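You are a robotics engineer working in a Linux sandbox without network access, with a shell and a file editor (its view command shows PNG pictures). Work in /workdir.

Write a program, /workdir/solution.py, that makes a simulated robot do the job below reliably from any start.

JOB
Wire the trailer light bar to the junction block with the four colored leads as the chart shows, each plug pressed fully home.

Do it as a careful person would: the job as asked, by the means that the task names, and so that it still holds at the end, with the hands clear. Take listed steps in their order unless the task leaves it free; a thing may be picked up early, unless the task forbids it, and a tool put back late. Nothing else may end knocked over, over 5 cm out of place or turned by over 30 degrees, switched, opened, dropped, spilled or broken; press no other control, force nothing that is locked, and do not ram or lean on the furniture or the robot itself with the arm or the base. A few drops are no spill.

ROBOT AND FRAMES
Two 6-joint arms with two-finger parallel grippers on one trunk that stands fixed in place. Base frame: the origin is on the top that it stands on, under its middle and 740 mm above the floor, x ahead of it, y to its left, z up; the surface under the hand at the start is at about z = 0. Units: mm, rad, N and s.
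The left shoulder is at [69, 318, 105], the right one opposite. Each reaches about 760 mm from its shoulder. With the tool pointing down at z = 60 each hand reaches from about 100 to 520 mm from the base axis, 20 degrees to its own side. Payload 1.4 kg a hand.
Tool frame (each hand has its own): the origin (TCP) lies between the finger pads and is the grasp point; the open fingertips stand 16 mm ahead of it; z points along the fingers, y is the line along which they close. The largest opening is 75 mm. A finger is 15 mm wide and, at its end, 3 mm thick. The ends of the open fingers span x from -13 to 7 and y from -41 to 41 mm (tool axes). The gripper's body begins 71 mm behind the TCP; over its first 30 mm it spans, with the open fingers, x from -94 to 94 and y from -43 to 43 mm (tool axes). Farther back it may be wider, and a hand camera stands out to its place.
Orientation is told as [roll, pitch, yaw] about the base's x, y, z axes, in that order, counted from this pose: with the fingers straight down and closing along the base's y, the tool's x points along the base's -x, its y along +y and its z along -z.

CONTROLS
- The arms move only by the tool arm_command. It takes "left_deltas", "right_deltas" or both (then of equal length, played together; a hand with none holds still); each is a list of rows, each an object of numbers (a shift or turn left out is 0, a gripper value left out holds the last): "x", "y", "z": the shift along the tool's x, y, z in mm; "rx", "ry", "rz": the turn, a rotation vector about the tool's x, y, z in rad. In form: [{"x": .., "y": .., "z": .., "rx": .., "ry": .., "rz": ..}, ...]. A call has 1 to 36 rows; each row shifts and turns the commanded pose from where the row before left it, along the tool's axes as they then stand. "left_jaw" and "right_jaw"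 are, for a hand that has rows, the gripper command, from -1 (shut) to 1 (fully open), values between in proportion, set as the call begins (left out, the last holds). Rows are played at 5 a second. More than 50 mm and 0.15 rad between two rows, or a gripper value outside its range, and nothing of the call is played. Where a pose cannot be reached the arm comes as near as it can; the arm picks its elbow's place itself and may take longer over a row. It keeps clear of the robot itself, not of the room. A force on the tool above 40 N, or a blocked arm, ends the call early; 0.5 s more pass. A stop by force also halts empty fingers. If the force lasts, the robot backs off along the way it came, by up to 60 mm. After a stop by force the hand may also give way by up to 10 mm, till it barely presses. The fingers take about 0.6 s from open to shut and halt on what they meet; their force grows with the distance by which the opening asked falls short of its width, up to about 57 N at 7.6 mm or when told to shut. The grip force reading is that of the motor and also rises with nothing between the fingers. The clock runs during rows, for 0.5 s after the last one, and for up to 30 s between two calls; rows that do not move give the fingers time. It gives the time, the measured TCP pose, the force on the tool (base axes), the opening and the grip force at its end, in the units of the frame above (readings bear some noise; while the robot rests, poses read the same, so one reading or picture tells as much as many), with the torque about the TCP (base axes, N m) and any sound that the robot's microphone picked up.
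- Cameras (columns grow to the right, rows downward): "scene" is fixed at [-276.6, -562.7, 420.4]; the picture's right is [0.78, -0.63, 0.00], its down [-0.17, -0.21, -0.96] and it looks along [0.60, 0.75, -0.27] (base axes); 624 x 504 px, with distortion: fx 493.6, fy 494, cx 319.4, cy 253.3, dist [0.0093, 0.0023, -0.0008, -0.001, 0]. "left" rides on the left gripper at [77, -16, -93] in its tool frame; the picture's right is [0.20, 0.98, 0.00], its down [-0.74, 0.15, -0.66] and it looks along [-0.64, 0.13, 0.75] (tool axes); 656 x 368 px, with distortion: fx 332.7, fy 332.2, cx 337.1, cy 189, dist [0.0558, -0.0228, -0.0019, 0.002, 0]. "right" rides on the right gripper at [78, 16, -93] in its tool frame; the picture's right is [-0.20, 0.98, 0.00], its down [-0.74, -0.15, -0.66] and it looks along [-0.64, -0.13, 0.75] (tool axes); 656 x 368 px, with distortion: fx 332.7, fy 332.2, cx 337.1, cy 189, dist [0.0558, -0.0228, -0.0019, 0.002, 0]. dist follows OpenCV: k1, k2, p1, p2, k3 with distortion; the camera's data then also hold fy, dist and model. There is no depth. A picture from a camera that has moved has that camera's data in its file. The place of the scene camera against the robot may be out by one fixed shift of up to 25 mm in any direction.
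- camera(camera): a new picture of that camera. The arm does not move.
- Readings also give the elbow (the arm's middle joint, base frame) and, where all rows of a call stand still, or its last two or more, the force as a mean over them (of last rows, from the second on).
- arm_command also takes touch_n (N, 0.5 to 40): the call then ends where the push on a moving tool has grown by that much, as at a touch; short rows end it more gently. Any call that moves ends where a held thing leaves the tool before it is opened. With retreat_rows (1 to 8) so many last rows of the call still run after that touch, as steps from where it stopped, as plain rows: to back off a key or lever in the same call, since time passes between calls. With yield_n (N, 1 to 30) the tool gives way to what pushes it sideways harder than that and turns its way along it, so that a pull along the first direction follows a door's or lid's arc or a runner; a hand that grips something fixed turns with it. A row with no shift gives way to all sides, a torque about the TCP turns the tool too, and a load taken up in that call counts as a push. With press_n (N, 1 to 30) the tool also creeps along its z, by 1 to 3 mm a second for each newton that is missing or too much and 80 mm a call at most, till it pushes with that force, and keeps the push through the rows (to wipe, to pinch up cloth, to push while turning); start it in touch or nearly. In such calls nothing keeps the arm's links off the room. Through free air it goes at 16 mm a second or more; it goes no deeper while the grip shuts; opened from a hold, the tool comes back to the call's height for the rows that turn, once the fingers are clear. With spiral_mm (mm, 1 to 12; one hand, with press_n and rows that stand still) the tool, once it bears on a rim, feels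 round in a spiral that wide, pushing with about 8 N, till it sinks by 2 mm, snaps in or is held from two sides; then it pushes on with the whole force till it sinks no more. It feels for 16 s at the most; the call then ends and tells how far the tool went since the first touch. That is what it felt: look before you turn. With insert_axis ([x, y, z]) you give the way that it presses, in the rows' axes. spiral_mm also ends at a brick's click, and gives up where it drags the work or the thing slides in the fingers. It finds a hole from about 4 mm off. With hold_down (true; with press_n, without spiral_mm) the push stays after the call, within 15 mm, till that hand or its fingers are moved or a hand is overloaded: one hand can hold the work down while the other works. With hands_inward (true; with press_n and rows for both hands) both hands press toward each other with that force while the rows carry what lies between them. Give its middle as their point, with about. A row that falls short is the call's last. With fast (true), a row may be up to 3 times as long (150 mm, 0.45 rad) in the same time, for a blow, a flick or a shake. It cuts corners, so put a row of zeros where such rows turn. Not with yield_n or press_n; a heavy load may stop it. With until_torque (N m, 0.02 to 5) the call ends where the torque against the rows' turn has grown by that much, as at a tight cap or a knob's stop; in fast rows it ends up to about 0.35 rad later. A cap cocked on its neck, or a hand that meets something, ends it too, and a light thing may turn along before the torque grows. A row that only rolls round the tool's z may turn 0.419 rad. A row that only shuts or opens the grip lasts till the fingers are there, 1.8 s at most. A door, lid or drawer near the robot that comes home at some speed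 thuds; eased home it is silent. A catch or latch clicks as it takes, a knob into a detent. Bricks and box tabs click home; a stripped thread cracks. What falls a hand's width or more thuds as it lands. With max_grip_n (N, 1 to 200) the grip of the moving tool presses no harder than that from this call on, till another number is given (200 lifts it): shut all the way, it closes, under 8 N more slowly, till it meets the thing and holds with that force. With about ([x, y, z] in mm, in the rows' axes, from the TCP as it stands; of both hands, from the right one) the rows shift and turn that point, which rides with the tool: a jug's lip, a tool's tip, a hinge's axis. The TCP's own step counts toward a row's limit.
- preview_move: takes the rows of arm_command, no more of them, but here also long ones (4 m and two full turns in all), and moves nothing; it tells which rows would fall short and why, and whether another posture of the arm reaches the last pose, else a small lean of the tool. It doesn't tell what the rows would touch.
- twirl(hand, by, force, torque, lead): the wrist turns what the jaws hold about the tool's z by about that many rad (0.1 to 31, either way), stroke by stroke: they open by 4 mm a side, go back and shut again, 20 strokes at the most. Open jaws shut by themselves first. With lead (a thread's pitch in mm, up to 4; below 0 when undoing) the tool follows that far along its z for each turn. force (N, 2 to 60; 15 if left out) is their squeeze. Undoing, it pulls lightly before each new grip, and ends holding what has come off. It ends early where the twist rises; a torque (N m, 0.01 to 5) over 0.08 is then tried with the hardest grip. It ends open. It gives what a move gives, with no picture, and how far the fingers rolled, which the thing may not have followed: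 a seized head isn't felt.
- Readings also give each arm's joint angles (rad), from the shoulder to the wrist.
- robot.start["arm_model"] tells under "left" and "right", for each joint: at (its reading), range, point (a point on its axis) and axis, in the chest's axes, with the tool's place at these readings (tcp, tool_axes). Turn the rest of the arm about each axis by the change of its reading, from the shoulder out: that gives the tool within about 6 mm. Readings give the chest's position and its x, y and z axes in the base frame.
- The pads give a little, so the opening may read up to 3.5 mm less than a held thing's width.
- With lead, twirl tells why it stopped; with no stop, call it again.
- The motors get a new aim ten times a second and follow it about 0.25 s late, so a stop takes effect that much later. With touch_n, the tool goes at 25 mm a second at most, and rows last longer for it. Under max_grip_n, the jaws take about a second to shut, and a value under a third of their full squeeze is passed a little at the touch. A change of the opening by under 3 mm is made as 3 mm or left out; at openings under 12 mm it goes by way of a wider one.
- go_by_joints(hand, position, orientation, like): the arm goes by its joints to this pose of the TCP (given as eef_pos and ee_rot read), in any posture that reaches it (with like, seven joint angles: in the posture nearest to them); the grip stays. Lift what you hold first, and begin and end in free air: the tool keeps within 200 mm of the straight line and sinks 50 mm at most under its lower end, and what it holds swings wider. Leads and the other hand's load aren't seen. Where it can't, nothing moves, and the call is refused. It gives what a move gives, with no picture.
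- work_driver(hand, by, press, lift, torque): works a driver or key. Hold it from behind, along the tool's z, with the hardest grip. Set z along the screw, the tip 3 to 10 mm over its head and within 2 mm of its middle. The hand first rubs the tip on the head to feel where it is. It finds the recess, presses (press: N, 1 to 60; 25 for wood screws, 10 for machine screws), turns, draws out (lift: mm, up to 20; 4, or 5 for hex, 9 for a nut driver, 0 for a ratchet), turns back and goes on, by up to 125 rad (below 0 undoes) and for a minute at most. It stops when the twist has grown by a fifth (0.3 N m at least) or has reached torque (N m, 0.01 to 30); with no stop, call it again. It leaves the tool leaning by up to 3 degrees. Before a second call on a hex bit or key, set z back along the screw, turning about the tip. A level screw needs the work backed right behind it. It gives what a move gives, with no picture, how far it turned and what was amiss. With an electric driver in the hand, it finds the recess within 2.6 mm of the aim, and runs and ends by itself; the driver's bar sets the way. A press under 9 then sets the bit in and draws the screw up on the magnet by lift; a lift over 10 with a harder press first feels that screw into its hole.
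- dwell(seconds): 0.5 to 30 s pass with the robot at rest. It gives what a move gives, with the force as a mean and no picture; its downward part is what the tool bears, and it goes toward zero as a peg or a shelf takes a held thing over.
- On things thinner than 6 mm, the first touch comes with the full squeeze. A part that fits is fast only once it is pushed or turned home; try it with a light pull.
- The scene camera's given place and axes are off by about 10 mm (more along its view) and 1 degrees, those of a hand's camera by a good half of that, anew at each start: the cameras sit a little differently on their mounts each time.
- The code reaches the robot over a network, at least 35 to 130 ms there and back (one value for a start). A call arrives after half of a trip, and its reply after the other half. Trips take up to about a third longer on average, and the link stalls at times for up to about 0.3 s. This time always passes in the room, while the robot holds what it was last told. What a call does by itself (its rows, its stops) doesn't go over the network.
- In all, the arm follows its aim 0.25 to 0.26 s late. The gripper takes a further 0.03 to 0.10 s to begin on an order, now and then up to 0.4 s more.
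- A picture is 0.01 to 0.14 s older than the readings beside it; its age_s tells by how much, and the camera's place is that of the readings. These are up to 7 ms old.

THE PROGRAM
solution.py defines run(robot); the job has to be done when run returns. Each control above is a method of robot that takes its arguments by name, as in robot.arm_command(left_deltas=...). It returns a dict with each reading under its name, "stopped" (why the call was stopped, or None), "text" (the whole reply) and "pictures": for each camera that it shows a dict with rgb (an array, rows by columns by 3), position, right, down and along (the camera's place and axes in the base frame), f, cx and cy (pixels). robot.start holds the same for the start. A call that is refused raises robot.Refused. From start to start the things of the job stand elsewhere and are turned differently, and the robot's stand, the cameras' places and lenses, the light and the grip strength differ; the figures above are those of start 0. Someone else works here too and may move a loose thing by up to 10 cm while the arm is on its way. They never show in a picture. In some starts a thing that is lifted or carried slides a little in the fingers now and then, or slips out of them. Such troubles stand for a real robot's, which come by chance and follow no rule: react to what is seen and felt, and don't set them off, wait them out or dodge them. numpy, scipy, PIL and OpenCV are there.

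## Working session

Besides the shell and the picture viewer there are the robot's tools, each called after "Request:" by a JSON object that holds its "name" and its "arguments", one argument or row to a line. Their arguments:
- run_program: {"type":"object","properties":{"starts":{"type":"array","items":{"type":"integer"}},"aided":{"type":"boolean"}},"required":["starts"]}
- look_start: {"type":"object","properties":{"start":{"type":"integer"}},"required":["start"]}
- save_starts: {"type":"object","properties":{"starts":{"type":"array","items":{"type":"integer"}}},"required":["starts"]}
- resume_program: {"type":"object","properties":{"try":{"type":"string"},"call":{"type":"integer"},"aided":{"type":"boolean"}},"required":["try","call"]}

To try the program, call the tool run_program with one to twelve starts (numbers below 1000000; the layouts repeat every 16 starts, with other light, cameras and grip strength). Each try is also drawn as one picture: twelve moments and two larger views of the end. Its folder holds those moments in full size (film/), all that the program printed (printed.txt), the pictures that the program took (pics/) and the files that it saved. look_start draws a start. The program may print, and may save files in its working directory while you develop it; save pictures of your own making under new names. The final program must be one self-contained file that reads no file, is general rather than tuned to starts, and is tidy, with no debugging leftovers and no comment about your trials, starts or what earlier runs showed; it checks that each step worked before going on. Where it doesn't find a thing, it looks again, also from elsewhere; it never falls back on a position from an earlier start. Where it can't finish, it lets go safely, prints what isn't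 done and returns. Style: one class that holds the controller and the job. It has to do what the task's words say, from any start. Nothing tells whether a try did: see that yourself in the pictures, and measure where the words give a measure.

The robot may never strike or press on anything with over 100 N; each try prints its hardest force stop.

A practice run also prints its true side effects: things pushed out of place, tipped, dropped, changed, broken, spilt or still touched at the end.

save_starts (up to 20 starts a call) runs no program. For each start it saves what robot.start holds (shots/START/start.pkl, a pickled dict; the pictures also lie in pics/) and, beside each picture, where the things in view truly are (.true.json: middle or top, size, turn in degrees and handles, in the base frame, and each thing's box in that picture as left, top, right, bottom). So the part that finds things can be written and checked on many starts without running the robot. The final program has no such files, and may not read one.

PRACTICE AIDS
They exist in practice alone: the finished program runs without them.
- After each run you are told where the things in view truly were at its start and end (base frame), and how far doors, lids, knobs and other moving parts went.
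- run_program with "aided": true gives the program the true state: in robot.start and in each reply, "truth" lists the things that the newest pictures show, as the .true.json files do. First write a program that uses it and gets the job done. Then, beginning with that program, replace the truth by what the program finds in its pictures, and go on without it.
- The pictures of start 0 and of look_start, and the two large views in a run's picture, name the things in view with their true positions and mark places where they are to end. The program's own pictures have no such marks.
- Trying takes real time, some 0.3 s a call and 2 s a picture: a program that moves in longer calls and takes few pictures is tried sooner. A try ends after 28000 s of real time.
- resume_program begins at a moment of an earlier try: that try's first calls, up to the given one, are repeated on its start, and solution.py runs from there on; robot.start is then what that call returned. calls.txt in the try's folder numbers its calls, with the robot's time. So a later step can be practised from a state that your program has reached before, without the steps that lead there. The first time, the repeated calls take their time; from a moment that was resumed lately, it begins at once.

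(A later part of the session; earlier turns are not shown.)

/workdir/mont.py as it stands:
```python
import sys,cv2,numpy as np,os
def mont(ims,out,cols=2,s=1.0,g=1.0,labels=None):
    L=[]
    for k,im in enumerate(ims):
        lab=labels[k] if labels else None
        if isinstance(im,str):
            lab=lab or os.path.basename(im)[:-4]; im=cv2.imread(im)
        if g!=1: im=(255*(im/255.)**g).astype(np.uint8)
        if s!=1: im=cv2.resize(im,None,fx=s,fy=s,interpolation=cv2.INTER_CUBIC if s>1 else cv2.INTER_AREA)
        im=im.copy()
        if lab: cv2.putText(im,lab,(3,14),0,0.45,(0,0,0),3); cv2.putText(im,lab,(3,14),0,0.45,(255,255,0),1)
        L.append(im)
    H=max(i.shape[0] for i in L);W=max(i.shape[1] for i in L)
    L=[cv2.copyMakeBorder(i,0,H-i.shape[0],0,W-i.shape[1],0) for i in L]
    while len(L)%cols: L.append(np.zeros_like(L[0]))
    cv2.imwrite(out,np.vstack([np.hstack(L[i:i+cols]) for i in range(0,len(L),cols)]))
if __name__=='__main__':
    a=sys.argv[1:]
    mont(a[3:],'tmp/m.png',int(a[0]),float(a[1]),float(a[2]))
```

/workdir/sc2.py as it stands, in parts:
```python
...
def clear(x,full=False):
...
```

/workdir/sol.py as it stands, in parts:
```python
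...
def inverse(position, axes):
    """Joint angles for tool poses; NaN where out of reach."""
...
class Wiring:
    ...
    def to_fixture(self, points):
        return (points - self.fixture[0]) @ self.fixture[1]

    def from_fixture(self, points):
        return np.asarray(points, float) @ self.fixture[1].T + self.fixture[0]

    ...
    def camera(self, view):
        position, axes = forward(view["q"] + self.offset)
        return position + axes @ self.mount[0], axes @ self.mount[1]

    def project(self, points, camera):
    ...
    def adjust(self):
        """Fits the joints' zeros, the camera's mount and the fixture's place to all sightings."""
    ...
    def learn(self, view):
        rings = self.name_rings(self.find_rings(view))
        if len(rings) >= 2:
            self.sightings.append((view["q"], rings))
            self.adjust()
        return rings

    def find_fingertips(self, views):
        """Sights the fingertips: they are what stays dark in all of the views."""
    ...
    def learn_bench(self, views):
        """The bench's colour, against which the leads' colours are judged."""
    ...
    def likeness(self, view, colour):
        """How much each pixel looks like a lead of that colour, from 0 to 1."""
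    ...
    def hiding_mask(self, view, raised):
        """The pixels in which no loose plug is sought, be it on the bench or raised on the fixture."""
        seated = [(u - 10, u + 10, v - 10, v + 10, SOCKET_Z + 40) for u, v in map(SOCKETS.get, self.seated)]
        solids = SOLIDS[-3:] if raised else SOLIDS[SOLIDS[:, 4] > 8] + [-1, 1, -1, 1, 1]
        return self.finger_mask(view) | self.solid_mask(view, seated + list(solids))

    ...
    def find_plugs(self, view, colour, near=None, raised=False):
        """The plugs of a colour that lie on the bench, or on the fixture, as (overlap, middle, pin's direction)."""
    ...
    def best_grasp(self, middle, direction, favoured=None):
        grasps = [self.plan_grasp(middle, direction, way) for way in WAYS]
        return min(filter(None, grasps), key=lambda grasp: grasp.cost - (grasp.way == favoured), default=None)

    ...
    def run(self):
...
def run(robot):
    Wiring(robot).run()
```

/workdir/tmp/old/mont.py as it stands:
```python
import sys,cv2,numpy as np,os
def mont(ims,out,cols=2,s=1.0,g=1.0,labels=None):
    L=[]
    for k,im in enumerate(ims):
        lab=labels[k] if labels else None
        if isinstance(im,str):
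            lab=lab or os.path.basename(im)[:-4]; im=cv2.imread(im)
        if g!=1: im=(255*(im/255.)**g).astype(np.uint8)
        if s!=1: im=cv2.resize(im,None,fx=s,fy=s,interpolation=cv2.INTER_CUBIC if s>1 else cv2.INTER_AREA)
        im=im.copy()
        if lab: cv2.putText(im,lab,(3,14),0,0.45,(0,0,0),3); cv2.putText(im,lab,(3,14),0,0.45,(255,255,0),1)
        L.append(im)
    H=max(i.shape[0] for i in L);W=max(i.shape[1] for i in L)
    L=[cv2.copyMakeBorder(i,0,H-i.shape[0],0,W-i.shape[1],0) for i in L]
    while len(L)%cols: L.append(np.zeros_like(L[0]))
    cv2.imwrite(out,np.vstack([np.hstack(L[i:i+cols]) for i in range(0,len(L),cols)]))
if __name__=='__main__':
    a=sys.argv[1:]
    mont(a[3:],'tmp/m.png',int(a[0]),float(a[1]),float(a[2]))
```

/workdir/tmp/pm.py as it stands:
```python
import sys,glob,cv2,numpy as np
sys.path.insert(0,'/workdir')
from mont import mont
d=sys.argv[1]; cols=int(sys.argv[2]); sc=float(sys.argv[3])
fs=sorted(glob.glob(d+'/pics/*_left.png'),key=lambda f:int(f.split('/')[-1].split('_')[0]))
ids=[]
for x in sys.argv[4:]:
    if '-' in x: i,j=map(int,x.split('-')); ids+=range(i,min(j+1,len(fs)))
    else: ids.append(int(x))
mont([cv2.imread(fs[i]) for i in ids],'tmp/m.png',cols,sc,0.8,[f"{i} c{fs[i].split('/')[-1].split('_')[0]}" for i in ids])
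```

View /workdir/tmp/m.png

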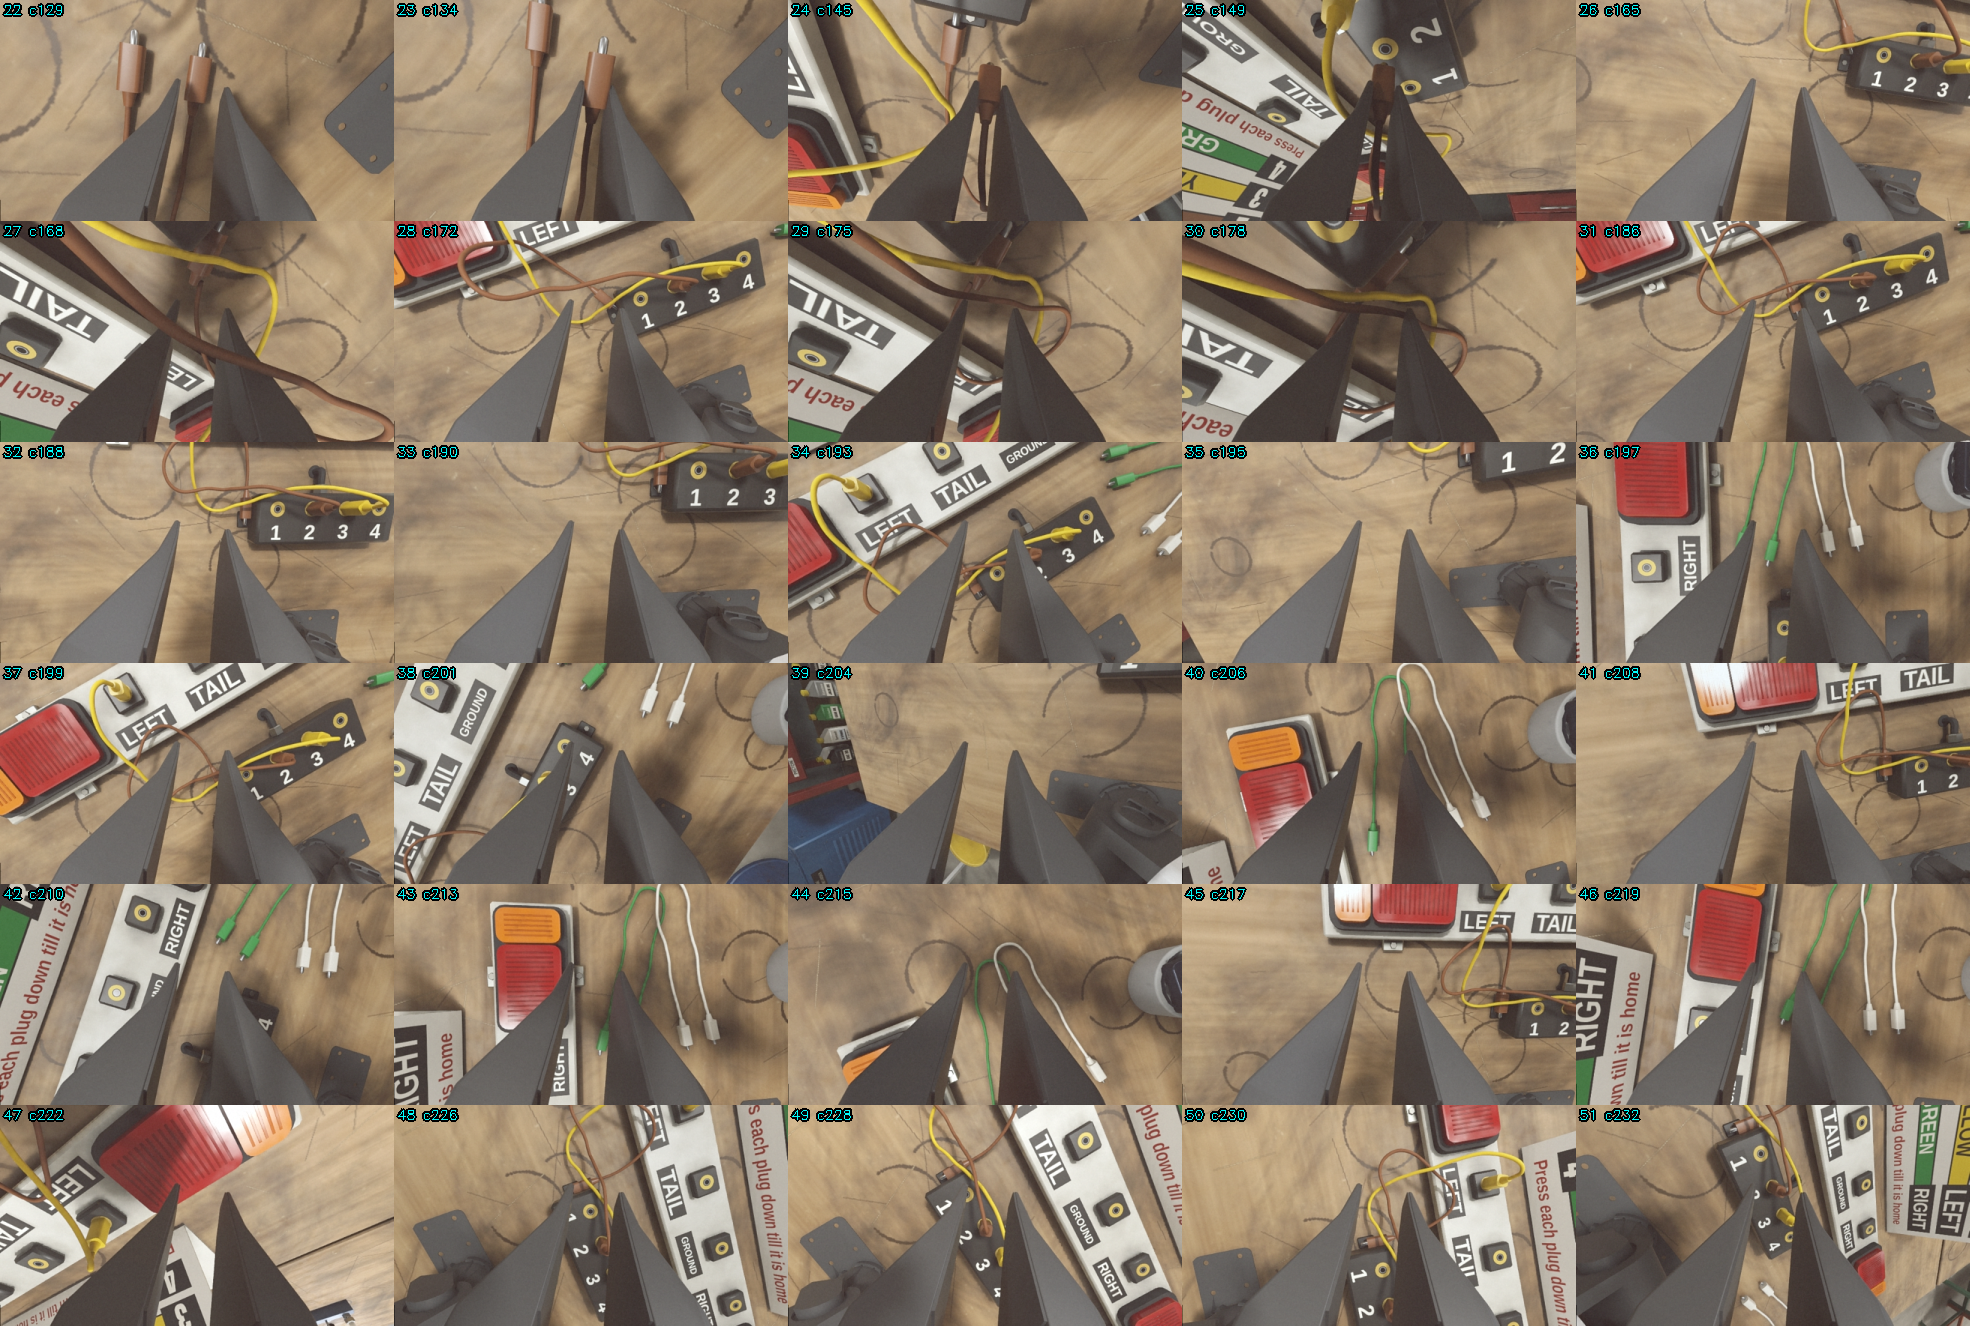

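```bash
cd /workdir; python tmp/pm.py runs/056_start2721 3 1.0 18-21 24 26 28 32 33 ; cp tmp/m.png tmp/m1.png; grep -n "" runs/056_start2721/calls.txt | sed -n '1p;$p'; ls runs | tail -40 | tr '\n' ' '; ls -d runs/*_start{1,17,33,49,65} 2>/dev/null | tr '\n' ' '
```

```text
1:1 4.7 s arm_command
1075:1075 1993.2 s arm_command
053_start58 053_start61 053_start62 053_start63 054_start50 054_start59 054_start60 054_start62 054_start64 054_start65 054_start72 054_start73 054_start74 054_start77 054_start78 054_start79 055_start112006 055_start1287 055_start14408 055_start1600 055_start160009 055_start1770 055_start19211 055_start3201 055_start48002 055_start640003 055_start804 055_start9605 056_start208012 056_start2253 056_start24014 056_start256015 056_start2721 056_start28801 056_start30402 056_start3204 056_start336009 056_start35211 056_start368013 056_start3854 runs/002_start1 runs/012_start17 runs/014_start17 runs/015_start17 runs/016_start17 runs/017_start17 runs/018_start17 runs/019_start17 runs/020_start17 runs/021_start17 runs/022_start17 runs/023_start17 runs/024_start17 runs/027_start17 runs/039_start17 runs/049_start33 runs/050_start33 runs/051_start49 runs/052_start33 runs/054_start65 
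```

View /workdir/tmp/m1.png

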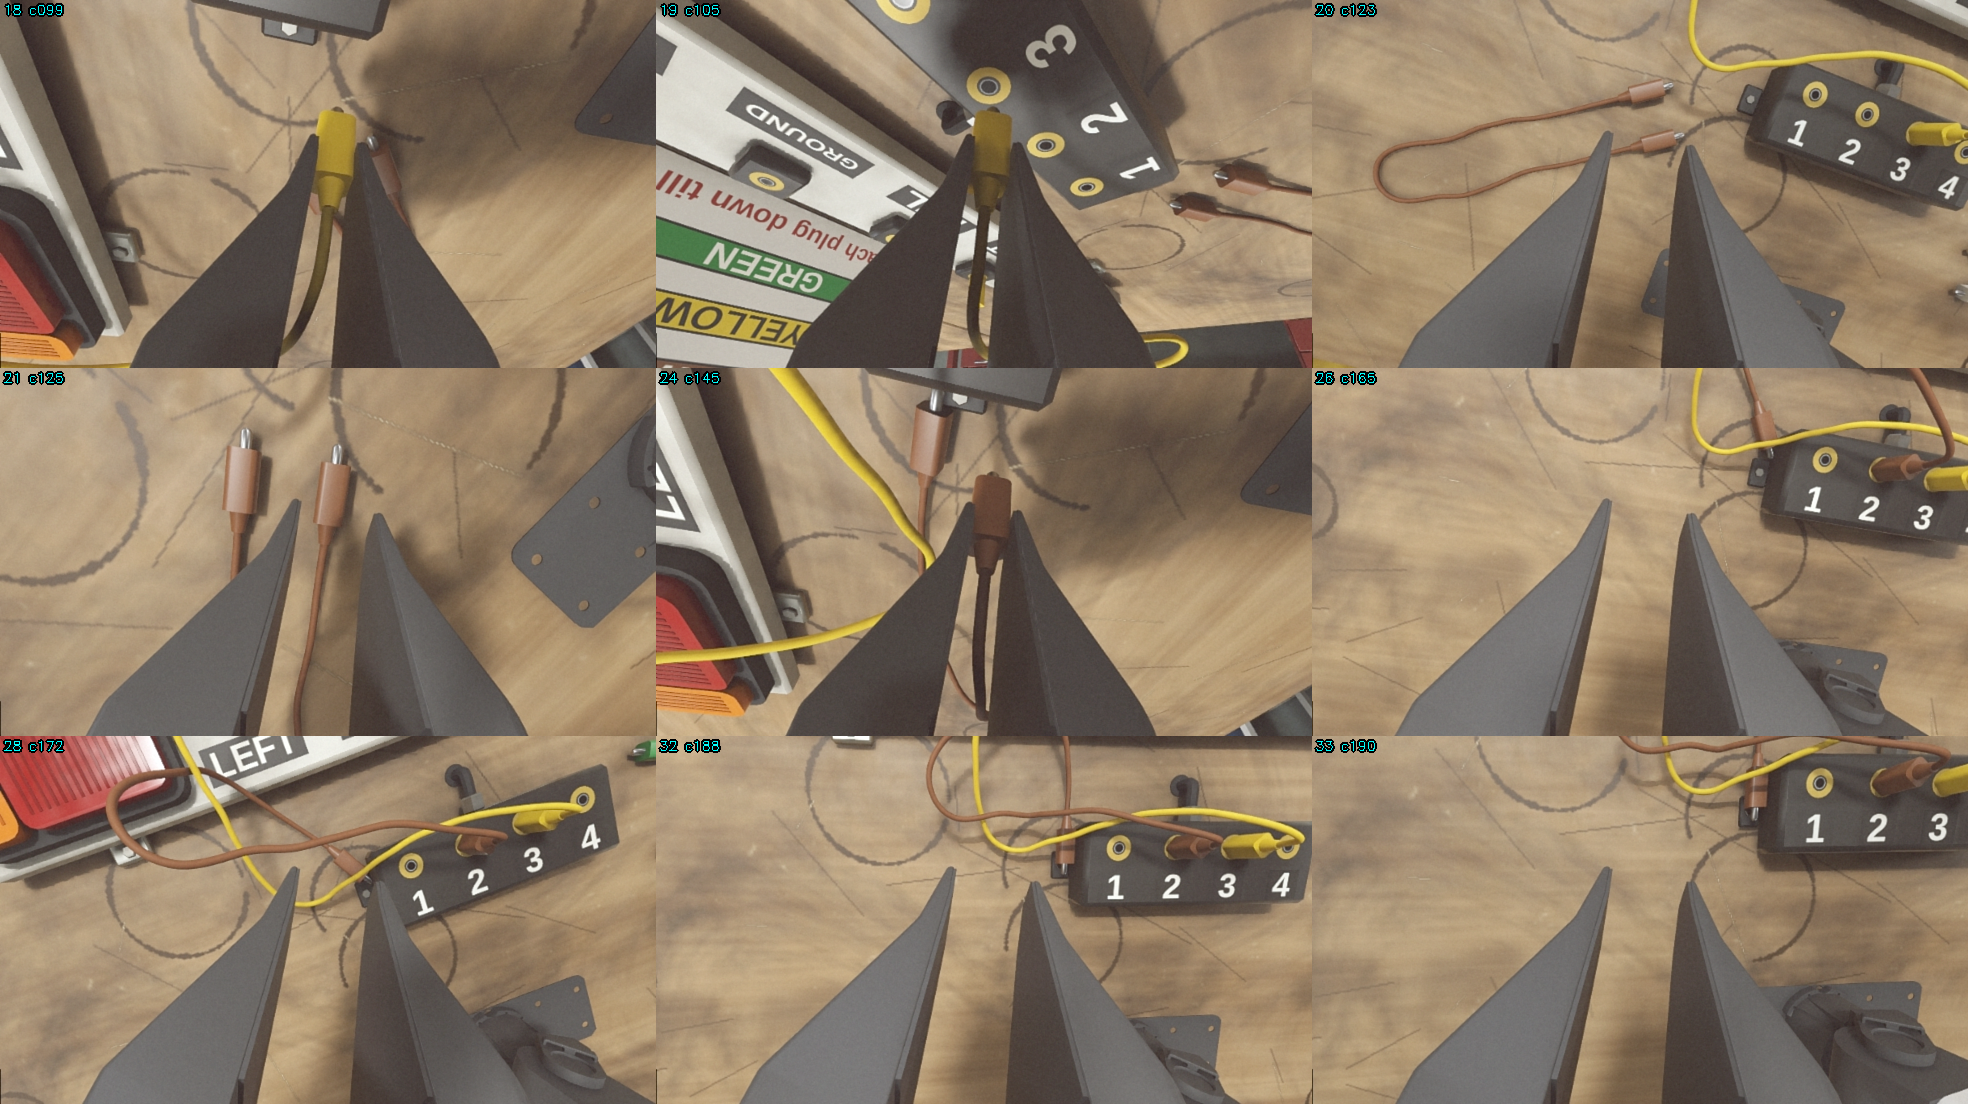

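```bash
cd /workdir; python tmp/pm.py runs/056_start2721 6 0.5 335-382
```

```text
(no output)
```

View /workdir/tmp/m.png

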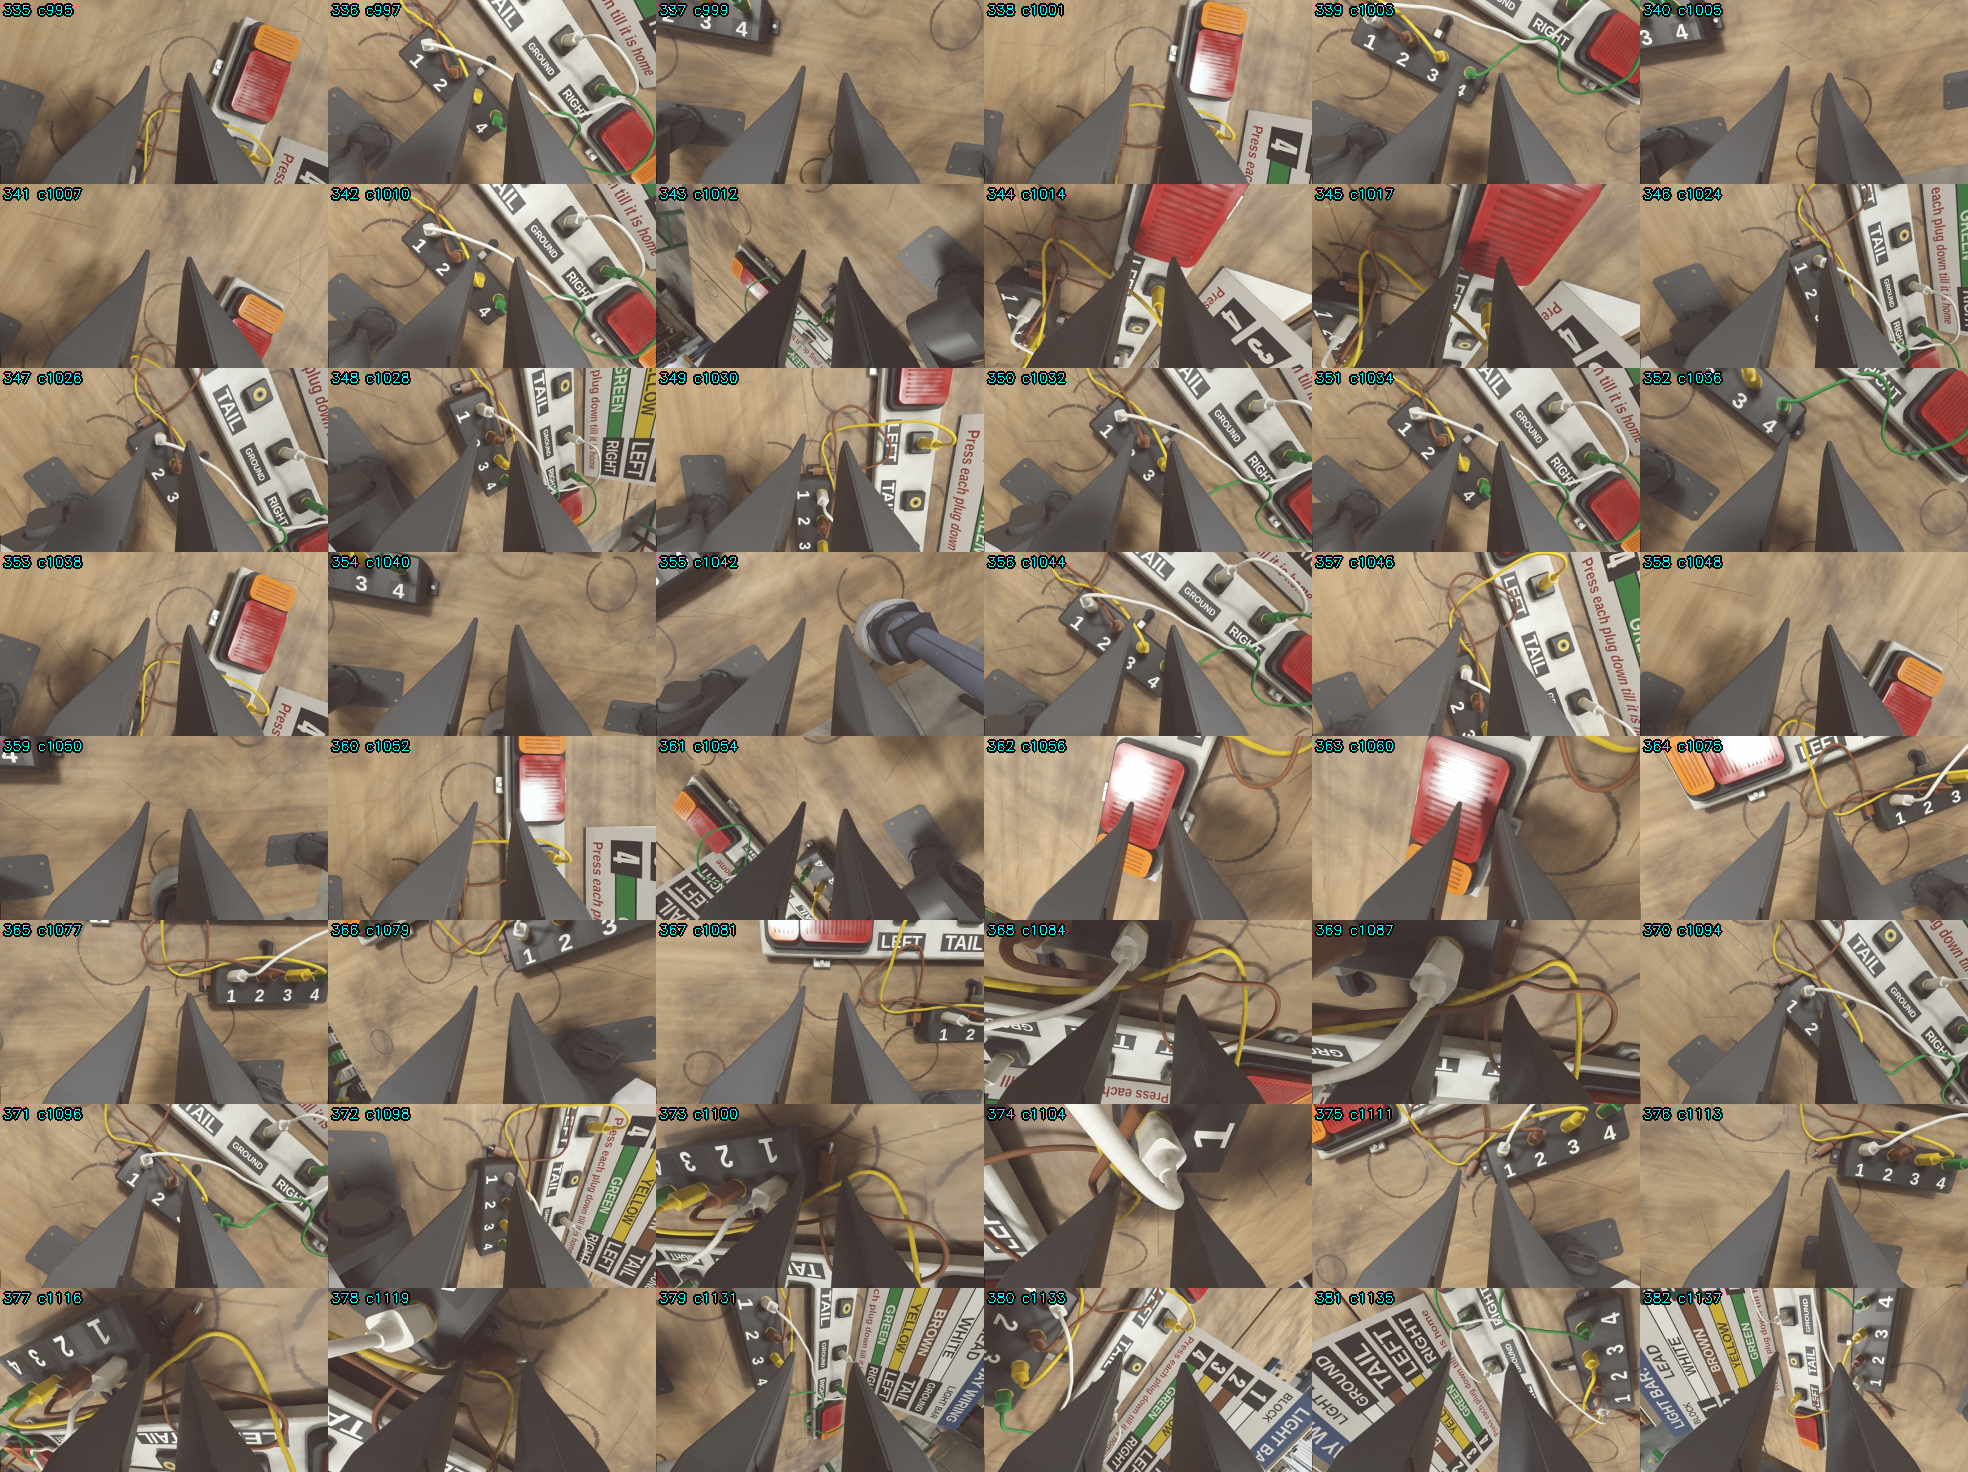

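```bash
cd /workdir; cat runs/056_start2721/pics/188_left.json; cat runs/056_start2721/pics/000_left.json; ls shots | head -50 | tr '\n' ' '; cat exp.py | head -40; cat sm.py
```

```text
{"position": [280.6, 458.6, 305.6], "right": [-0.0048, -0.9804, 0.1971], "down": [-0.9697, 0.0527, 0.2386], "along": [-0.2442, -0.19, -0.951], "f": 332.7, "cx": 337.1, "cy": 189.0, "fy": 332.2, "dist": [0.0558, -0.0228, -0.0019, 0.002, 0], "model": "radial", "age_s": 0.131}{"position": [84.2, 521.8, 224.6], "right": [-0.2079, 0.9781, -0.0066], "down": [0.7478, 0.1633, 0.6435], "along": [0.6306, 0.1288, -0.7654], "f": 332.7, "cx": 337.1, "cy": 189.0, "fy": 332.2, "dist": [0.0558, -0.0228, -0.0019, 0.002, 0], "model": "radial", "age_s": 0.122}0 1 10 11 12 13 14 15 2 3 4 5 6 7 8 9 from vis import *
BAND=np.array([5,10,9,8,8,6])*1e-3; KP=np.array([80,80,80,10,10,10.])
def jac(q,pt=np.zeros(3)):
    p,R=fk(q); return np.array([((lambda a:a[0]+a[1]@pt)(fk(q+1e-5*e))-p-R@pt)/1e-5 for e in np.eye(6)]).T
class E:
    def __init__(s,robot,off):
        s.r=robot; s.last=robot.start; s.off=np.array(off); s.qc=s.qr(); s.f=open('log.txt','w'); s.log=[]; s.side=np.zeros(6)
    def say(s,*a): print(*a,file=s.f,flush=True)
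    def qr(s): return ik(np.array(s.last['left_eef_pos']),Ro.from_euler('xyz',s.last['left_ee_rot']).as_matrix()@DOWN)
    def pose(s): return fk(s.qr()+s.off)
    def send(s,qs,jaw=None,wait=0,tag='',**kw):
        rows=[]; p0,R0=fk(s.qc)
        for q in qs:
            p,R=fk(q); rows.append(dict(zip(('x','y','z','rx','ry','rz'),map(float,[*(R0.T@(p-p0)),*logr(R0.T@R)])))); p0,R0=p,R
        if jaw is not None: kw['left_jaw']=jaw/37.5-1
        s.last=s.r.arm_command(left_deltas=rows+[{'x':0}]*wait,**kw); s.qc=qs[-1]
        extra=[l[:150] for l in s.last['text'].split('\n') if not l.startswith(('left_','right_','chest','t:','left joints allow','right joints allow','truth'))]
        if s.last['stopped'] or 'out of reach' in s.last['text']: s.qc=s.qr()
        p,R=s.pose()
        s.say(tag,'t',s.last['t'],'p',p.round(1),'lag',(1000*(s.qc-s.qr())).round(0),'F',s.last['left_ft_force'],'o',s.last['left_opening'],s.last['left_gripper_force'],extra or '')
    def go(s,p,R,step=25,rstep=0.11,about=np.zeros(3),**kw):
        p=np.array(p,float); p0,R0=fk(s.qc+s.off); w=logr(R0.T@R); a0=p0+R0@about
        n=int(max(1,np.ceil(np.linalg.norm(p-a0)/step),np.ceil(np.linalg.norm(w)/rstep))); qs=[]
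        for t in np.arange(1,n+1)/n:
            Rt=R0@rot(w*t); qs.append(ik(a0+(p-a0)*t-Rt@about,Rt)-s.off)
        s.side=np.zeros(6); s.send(qs,**kw)
    def fine(s,p,R,tol=0.7,about=np.zeros(3),n=4):
        p=np.array(p,float); qt=ik(p-R@about,R)-s.off
        for it in range(n+1):
            pm,Rm=s.pose(); err=pm+Rm@about-p
            if np.linalg.norm(err)<tol or it==n: break
            e=qt-s.qr(); sg=np.sign(e)*(abs(e)>0.0012)
            q=np.where(sg==0,qt,np.where(sg==s.side,s.qc+e,qt+0.85*BAND*sg)); s.side=sg; s.send([q],tag='  fine')
        s.say('fine err',err.round(1),it)
    def snap(s,c='left',name=None):
        d=s.r.camera(camera=c); d['state']={k:v for k,v in s.last.items() if k!='pictures'}; s.log.append(d)
        p,R=s.pose()
        for t in d.get('truth',[]):
            if 'plug' in t['name'] and np.linalg.norm(np.array(t['centre'])-p)<35: s.say('   SNAP',len(s.log)-1,t['name'],t['centre'],'tilt',t['tilt'],'in tool',(R.T@(t['centre']-p)).round(1),'tool tilt',np.degrees(np.arccos(-R[2,2])).round(1))
        return d
import sys,glob,re
for s in sys.argv[1:]:
    run=sorted(glob.glob('/workdir/runs/*_start'+s))[-1] if s.isdigit() else s; print('==',run[-11:]); line=''; prev=None; cnt=0
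    def flush():
        global line,prev,cnt
        if line: 
            key=re.sub(r'#\d+|v\d+','',line)
            if key==prev: cnt+=1
            else:
                if cnt: print('   x',cnt)
                print(line[:230]); cnt=0
            prev=key
        line=''
    look=0
    for l in open(run+'/log.txt'):
        l=l.rstrip()
        if l.startswith('  LOOK'): look=l.split()[1]
        if l.startswith('SNAP') and ('connect' in l or 'inspect' in l):
            flush(); line='#'+l.split()[1]+' '+re.sub(r"[\[\]',]",'',l.split(' ',5)[5])+':'
        elif l.startswith('PICK'):
            m=re.match(r'PICK \w+ \[\s*(\S+?)\.\s+(\S+?)\.\s+(\S+?)\.\] (\d+) cost (\S+) angle (\S+)',l); line+=f' v{look} pick({m[1]},{m[2]}{","+m[3] if int(m[3])>20 else ""} {m[4]}d a{m[6]})'
        elif l.startswith('GRASP') and l.split()[2]!='0': line+=' q'+l.split()[2]
        elif l.startswith('SQUARED'): line+=' sq'+l.split()[1]+'>'+l.split()[2]
        elif l.startswith('  GAP'): line+=' piv'+('' if 'True' in l else '!'+l.split()[1])
        elif l.startswith('TROUBLE'): line+=' !'+re.sub(r'the (\w+ )?plug ','',l[8:])
        elif l.startswith('DONE'): line+=' OK'
        elif l.startswith('FAILED'): line+=' fail'
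        elif l.startswith('LAID'): line+=' laid'+re.sub(r'\s+',' ',l.split(' ',2)[2]).replace('.','')
        elif l.startswith(('RESULT','Trace','real')) or re.match(r'\w*Error',l): flush(); line=l
        elif l.startswith(('DRAG','FREE','PULL')): line+=' '+l
        elif 'out of reach' in l: line+=' [reach]'
        elif 'stopped' in l: line+=' [stop:'+('left' if 'left the tool' in l else 'force' if 'force on' in l else 'blocked')+']'
    flush()
```

Request:
{"name": "save_starts", "arguments": {
  "starts": [2721,3201,28801]
}}

```text
shots/2721: start.pkl, pics/000_scene.true.json, pics/000_right.true.json, pics/000_left.true.json
shots/3201: start.pkl, pics/000_scene.true.json, pics/000_right.true.json, pics/000_left.true.json
shots/28801: start.pkl, pics/000_scene.true.json, pics/000_right.true.json, pics/000_left.true.json
```

```bash
cd /workdir; cat > un.py <<'E'
# offline replay of an unaided run's pictures
import sys,glob,json,pickle,cv2,numpy as np
from sol import *
np.set_printoptions(precision=2,suppress=True,linewidth=200)
class Fake:
    def __init__(s,st): s.start=st
def load(run,cls=Wiring):
    st=pickle.load(open('shots/'+run.split('start')[-1]+'/start.pkl','rb')); w=cls(Fake(st))
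    fs=sorted(glob.glob(run+'/pics/*_left.png'),key=lambda f:int(f.split('/')[-1].split('_')[0]))
    def view(i,opening=25.):
        j=json.load(open(fs[i][:-3]+'json')); R=Rotation.from_matrix(np.array([j['right'],j['down'],j['along']]).T).as_matrix()@w.nominal_mount[1].T
        return dict(rgb=cv2.imread(fs[i])[...,::-1].astype(np.float32),q=inverse(np.array(j['position'])-R@w.nominal_mount[0],R),opening=opening,id=i)
    vs=[view(i,75.) for i in range(1,8)]
    for v in vs: w.learn(v)
    w.tips=w.find_fingertips(vs); w.adjust(); w.learn_bench(vs); w.first_views=vs
    return w,view,len(fs)
E
cat > t36.py <<'E'
from un import *
w,view,n=load('runs/056_start2721'); print(w.fixture[0],w.offset)
w.seated={'LEFT':'yellow','3':'yellow','2':'brown'}
orig=w.fit_plug; log=[]
def fp(*a):
    r=orig(*a); log.append(r[1]); return r
w.fit_plug=fp
ims=[]
for i in (26,28,31,32,33,34,41,45,48,49,50,51):
    v=view(i); log.clear(); r=w.find_plugs(v,'brown')
    print(i,[(round(o,2),w.to_fixture(m).round(),round(np.degrees(d))) for o,m,d in r],np.round(log,2))
    for o,m,d in r:
        g=w.best_grasp(m,d); print('    ',g and (g.way.quarter,g.way.backs,round(g.cost,1)))
    c=w.project(w.from_fixture([0,105,10]),w.camera(v)).astype(int); like=w.likeness(v,'brown'); hid=w.hiding_mask(v,False)
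    a=v['rgb'][...,::-1].astype(np.uint8); b=np.dstack([like*255,like*255,np.maximum(like*255,hid*90)]).astype(np.uint8)
    cr=lambda im:cv2.resize(cv2.getRectSubPix(im,(100,100),tuple(map(float,c))),None,fx=3,fy=3,interpolation=cv2.INTER_CUBIC)
    ims+= [cr(a),cr(b)]
cv2.imwrite('tmp/m.png',np.vstack([np.hstack(ims[i:i+6]) for i in range(0,len(ims),6)]))
E
python t36.py
```

```text
[283.74 271.57   2.52] [-0.   -0.01 -0.01 -0.1   0.01  0.02]
26 [(np.float64(0.8), array([ 27., 114.,   7.]), 212)] [0.69 0.8  0.69 0.57 0.6  0.39 0.46 0.43 0.4  0.65 0.29 0.37 0.51 0.52 0.4  0.29 0.35 0.34 0.37]
     (0, (8.5,), np.float64(1.0))
28 [(np.float64(0.69), array([ 21., 113.,   7.]), 213)] [0.65 0.69 0.62 0.38 0.44 0.51 0.66 0.52 0.5  0.22 0.49 0.33 0.22 0.53 0.53 0.47 0.45 0.35 0.32 0.42 0.47 0.5  0.5  0.53 0.53 0.54 0.55 0.53 0.48 0.49 0.3  0.34 0.45 0.28 0.45 0.5  0.32 0.22 0.33
 0.25 0.46 0.5  0.5  0.29 0.26 0.39 0.3  0.51 0.47 0.23 0.38 0.49 0.21 0.48]
     (0, (8.5,), np.float64(0.6))
31 [] [0.61 0.67 0.82 0.92 0.61 0.54 0.67 0.43 0.54 0.48 0.38 0.38 0.39 0.43]
32 [] [0.54 0.67 0.82 0.83 0.68 0.65 0.66 0.4  0.51 0.45 0.36 0.36 0.37 0.4 ]
33 [] [0.68 0.62 0.8  0.74 0.65 0.66 0.65 0.38 0.49 0.41 0.56 0.4  0.44 0.41]
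34 [] [0.53 0.68 0.87 0.86 0.66 0.64 0.67 0.53 0.   0.8  0.48 0.78 0.75 0.81]
41 [] [0.55 0.66 0.66 0.52 0.53 0.72 0.79 0.53 0.65 0.74 0.67 0.47 0.6  0.64 0.5  0.52 0.34 0.28 0.28 0.47 0.57]
45 [] [0.56 0.66 0.67 0.55 0.56 0.52 0.54 0.53 0.65 0.6  0.46 0.46 0.33 0.62 0.5  0.49 0.32 0.3  0.28 0.44]
48 [] [0.   0.58 0.   0.81 0.74 0.53 0.79 0.41 0.48 0.39 0.34 0.34 0.35]
49 [] [0.53 0.65 0.81 0.66 0.59 0.55 0.53 0.48 0.52 0.57 0.35 0.34 0.48 0.5 ]
50 [] [0.61 0.64 0.79 0.78 0.64 0.58 0.53 0.35 0.51 0.45 0.52 0.36 0.39 0.36]
51 [] [0.64 0.6  0.66 0.63 0.49 0.48 0.48 0.37 0.41 0.36 0.33 0.37 0.41]
```

View /workdir/tmp/m.png

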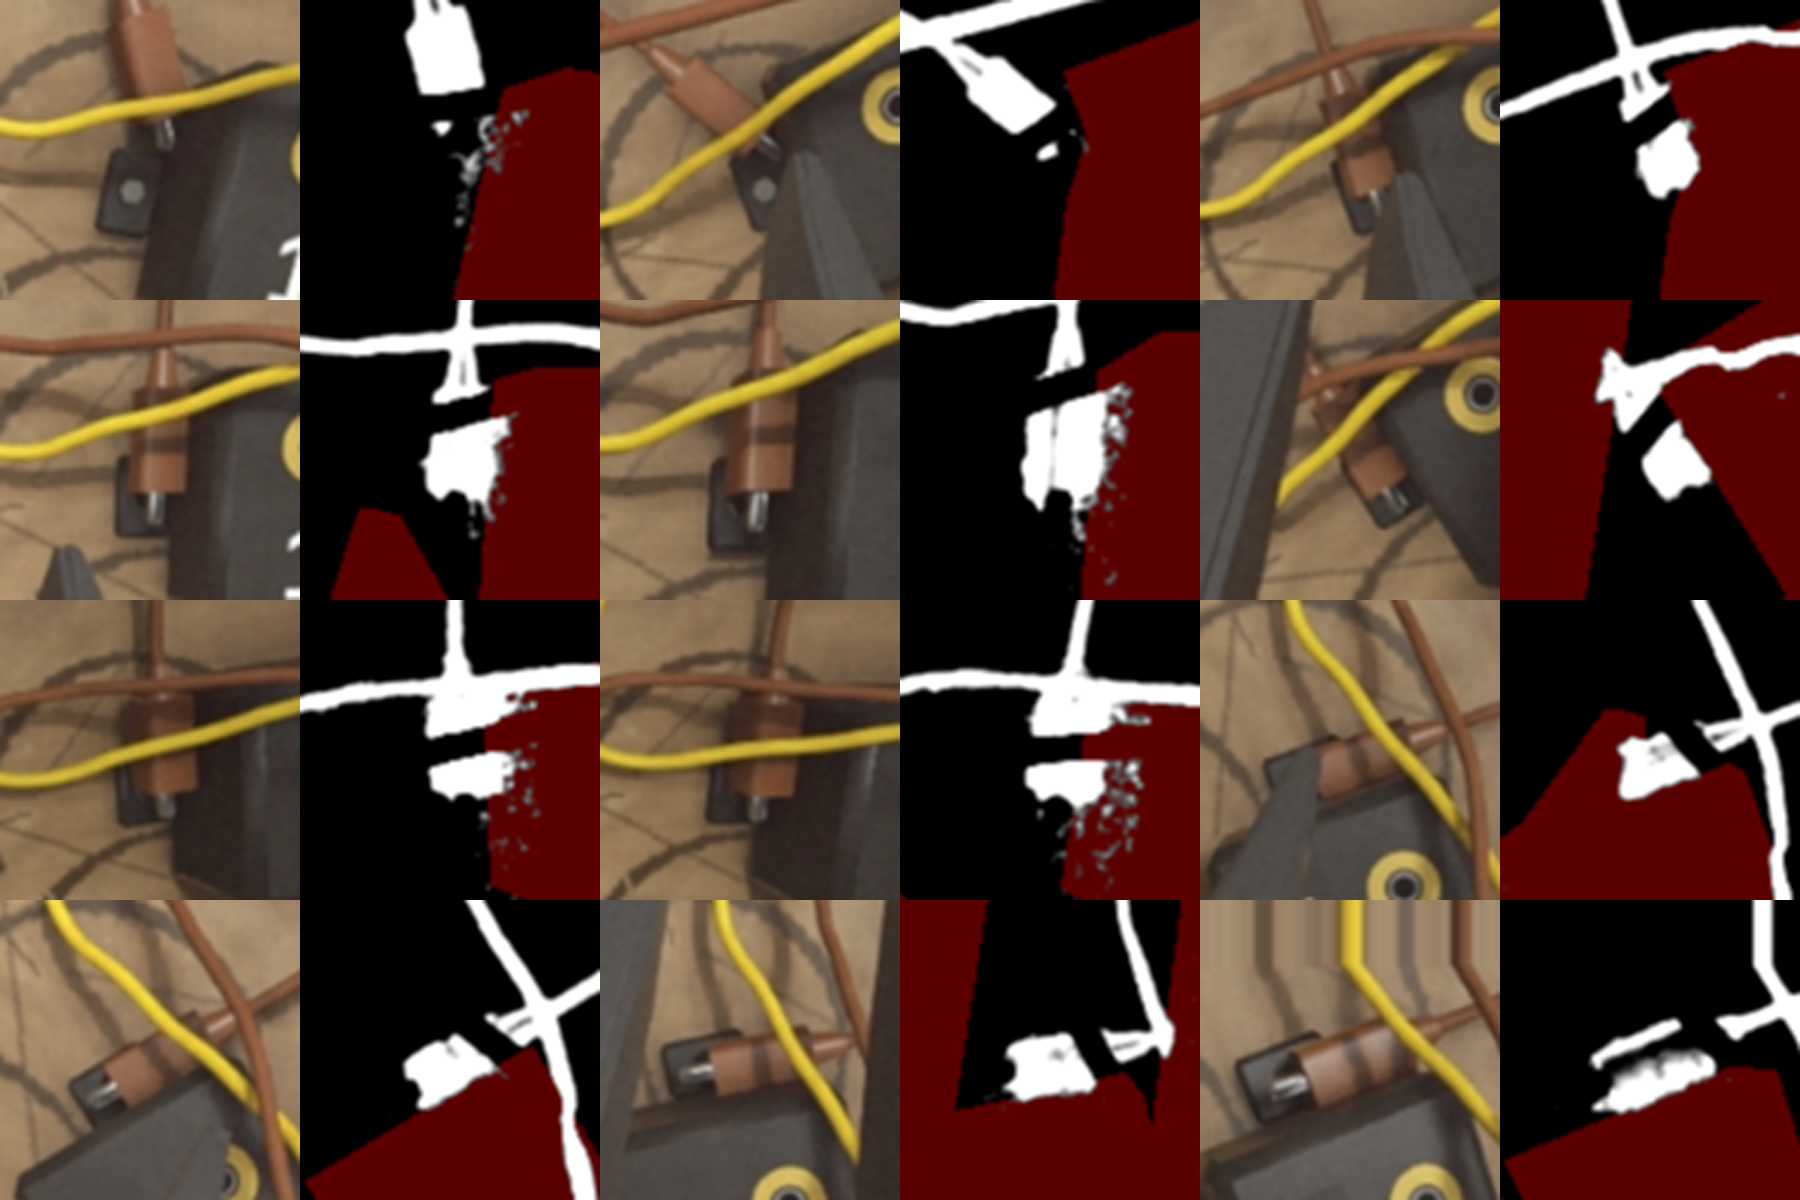

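```bash
cd /workdir; cat > t37.py <<'E'
import sys,glob,re,pickle,numpy as np
rows=[]
for run in sorted(glob.glob('runs/05[0234]_start*')+glob.glob('runs/049_start*')):
    try: L=open(run+'/log.txt').read().split('\n')
    except: continue
    st=int(run.split('start')[-1]); cur=None; P={}
    for l in L:
        m=re.match(r"SNAP \d+ call \d+ connect \['(\w+)', '(\w+)'\]",l)
        if m: cur=m[2]
        m=re.match(r'PICK (\w+) \[\s*(\S+?)\.\s+(\S+?)\.\s+(\S+?)\.\] (\d+) cost (\S+)',l)
        if m and cur: P.setdefault(cur,[]).append(f'({m[2]},{m[3]} {m[5]}d)')
    rows.append((st%16,run[5:8],st,P))
for a,b in (('2','TAIL'),):
  for lay,r,st,P in sorted(rows,key=lambda r:r[:3]):
    print(lay,r,st,' '.join(P.get(a,[])[-2:]),'|',len(P.get(b,[])),' '.join(P.get(b,[])[:4]))
E
python t37.py; grep -n "def find_plugs" -A48 parts/*.py | head -5; ls parts
```

```text
0 049 32  | 0 
0 050 32  | 0 
0 052 32  | 0 
0 054 64 (-100,137 290d) | 1 (-142,110 198d)
1 049 33  | 0 
1 050 33  | 0 
1 052 33  | 0 
1 054 65 (-72,172 303d) | 16 (82,-30 90d) (82,-37 270d) (82,5 279d) (82,-21 268d)
2 049 34  | 0 
2 050 34  | 0 
2 052 34  | 0 
2 053 50 (-88,122 290d) | 3 (-64,98 194d) (-64,98 196d) (-98,138 184d)
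2 054 50 (-88,122 290d) | 2 (-61,101 194d) (-90,141 179d)
3 049 35  | 0 
3 050 35  | 0 
3 052 35  | 0 
4 049 36  | 0 
4 050 36  | 0 
4 052 36  | 0 
4 053 52 (-88,174 249d) | 2 (-63,98 358d) (-108,139 180d)
5 049 37  | 0 
5 050 37  | 0 
5 052 37  | 0 
5 053 53 (-161,171 281d) | 1 (-116,135 176d)
6 053 54 (-88,200 278d) | 2 (-49,102 185d) (-97,139 178d)
7 053 55 (-148,163 265d) | 2 (-100,117 178d) (-101,116 176d)
8 053 56 (-89,181 254d) | 4 (-68,96 200d) (-70,94 195d) (-70,95 188d) (-124,138 159d)
8 054 72 (-88,181 255d) | 4 (-68,91 203d) (-71,92 191d) (-71,95 193d) (-125,158 164d)
9 053 41 (-74,122 194d) | 1 (-105,176 177d)
9 053 57 (-124,114 184d) | 11 (-143,104 191d) (-123,43 233d) (-123,43 233d) (-123,43 232d)
9 054 73 (-111,194 183d) | 1 (-76,114 176d)
10 053 58 (-110,191 260d) | 2 (-96,113 179d) (-106,57 216d)
10 054 74 (-108,193 260d) | 2 (-96,114 357d) (-102,54 221d)
11 054 59 (-142,94 255d) | 1 (-87,74 209d)
12 054 60 (-124,129 247d) | 4 (-76,88 199d) (-76,87 18d) (-93,135 176d) (-95,135 176d)
13 053 61 (-92,198 282d) | 3 (-67,95 195d) (-69,94 192d) (-97,133 172d)
13 054 77 (-93,197 282d) | 2 (-71,91 199d) (-115,142 178d)
14 053 62 (-119,184 305d) | 2 (-89,113 182d) (-119,79 199d)
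14 054 62 (-119,185 305d) | 2 (-90,113 182d) (-120,79 198d)
14 054 78 (-121,189 305d) | 1 (-83,110 181d)
15 053 63 (-196,158 257d) | 1 (-136,127 176d)
15 054 79 (-196,156 256d) | 1 (-136,125 177d)
parts/d_plugs.py:127:    def find_plugs(self, view, colour, near=None, raised=False):
parts/d_plugs.py-128-        """The plugs of a colour that lie on the bench, or on the fixture, as (overlap, middle, pin's direction)."""
parts/d_plugs.py-129-        camera, like, hidden = self.camera(view), self.likeness(view, colour), self.hiding_mask(view, raised)
parts/d_plugs.py-130-        x, y = np.mgrid[20:470:2, -250:780:2] if near is None else np.mgrid[-40:41:2, -40:41:2] + near[:2, None, None]
parts/d_plugs.py-131-        points = np.stack([x, y, np.zeros(x.shape)], -1)
a_head.py
b_motion.py
c_vision.py
d_plugs.py
e_job.py
z_tail.py
```

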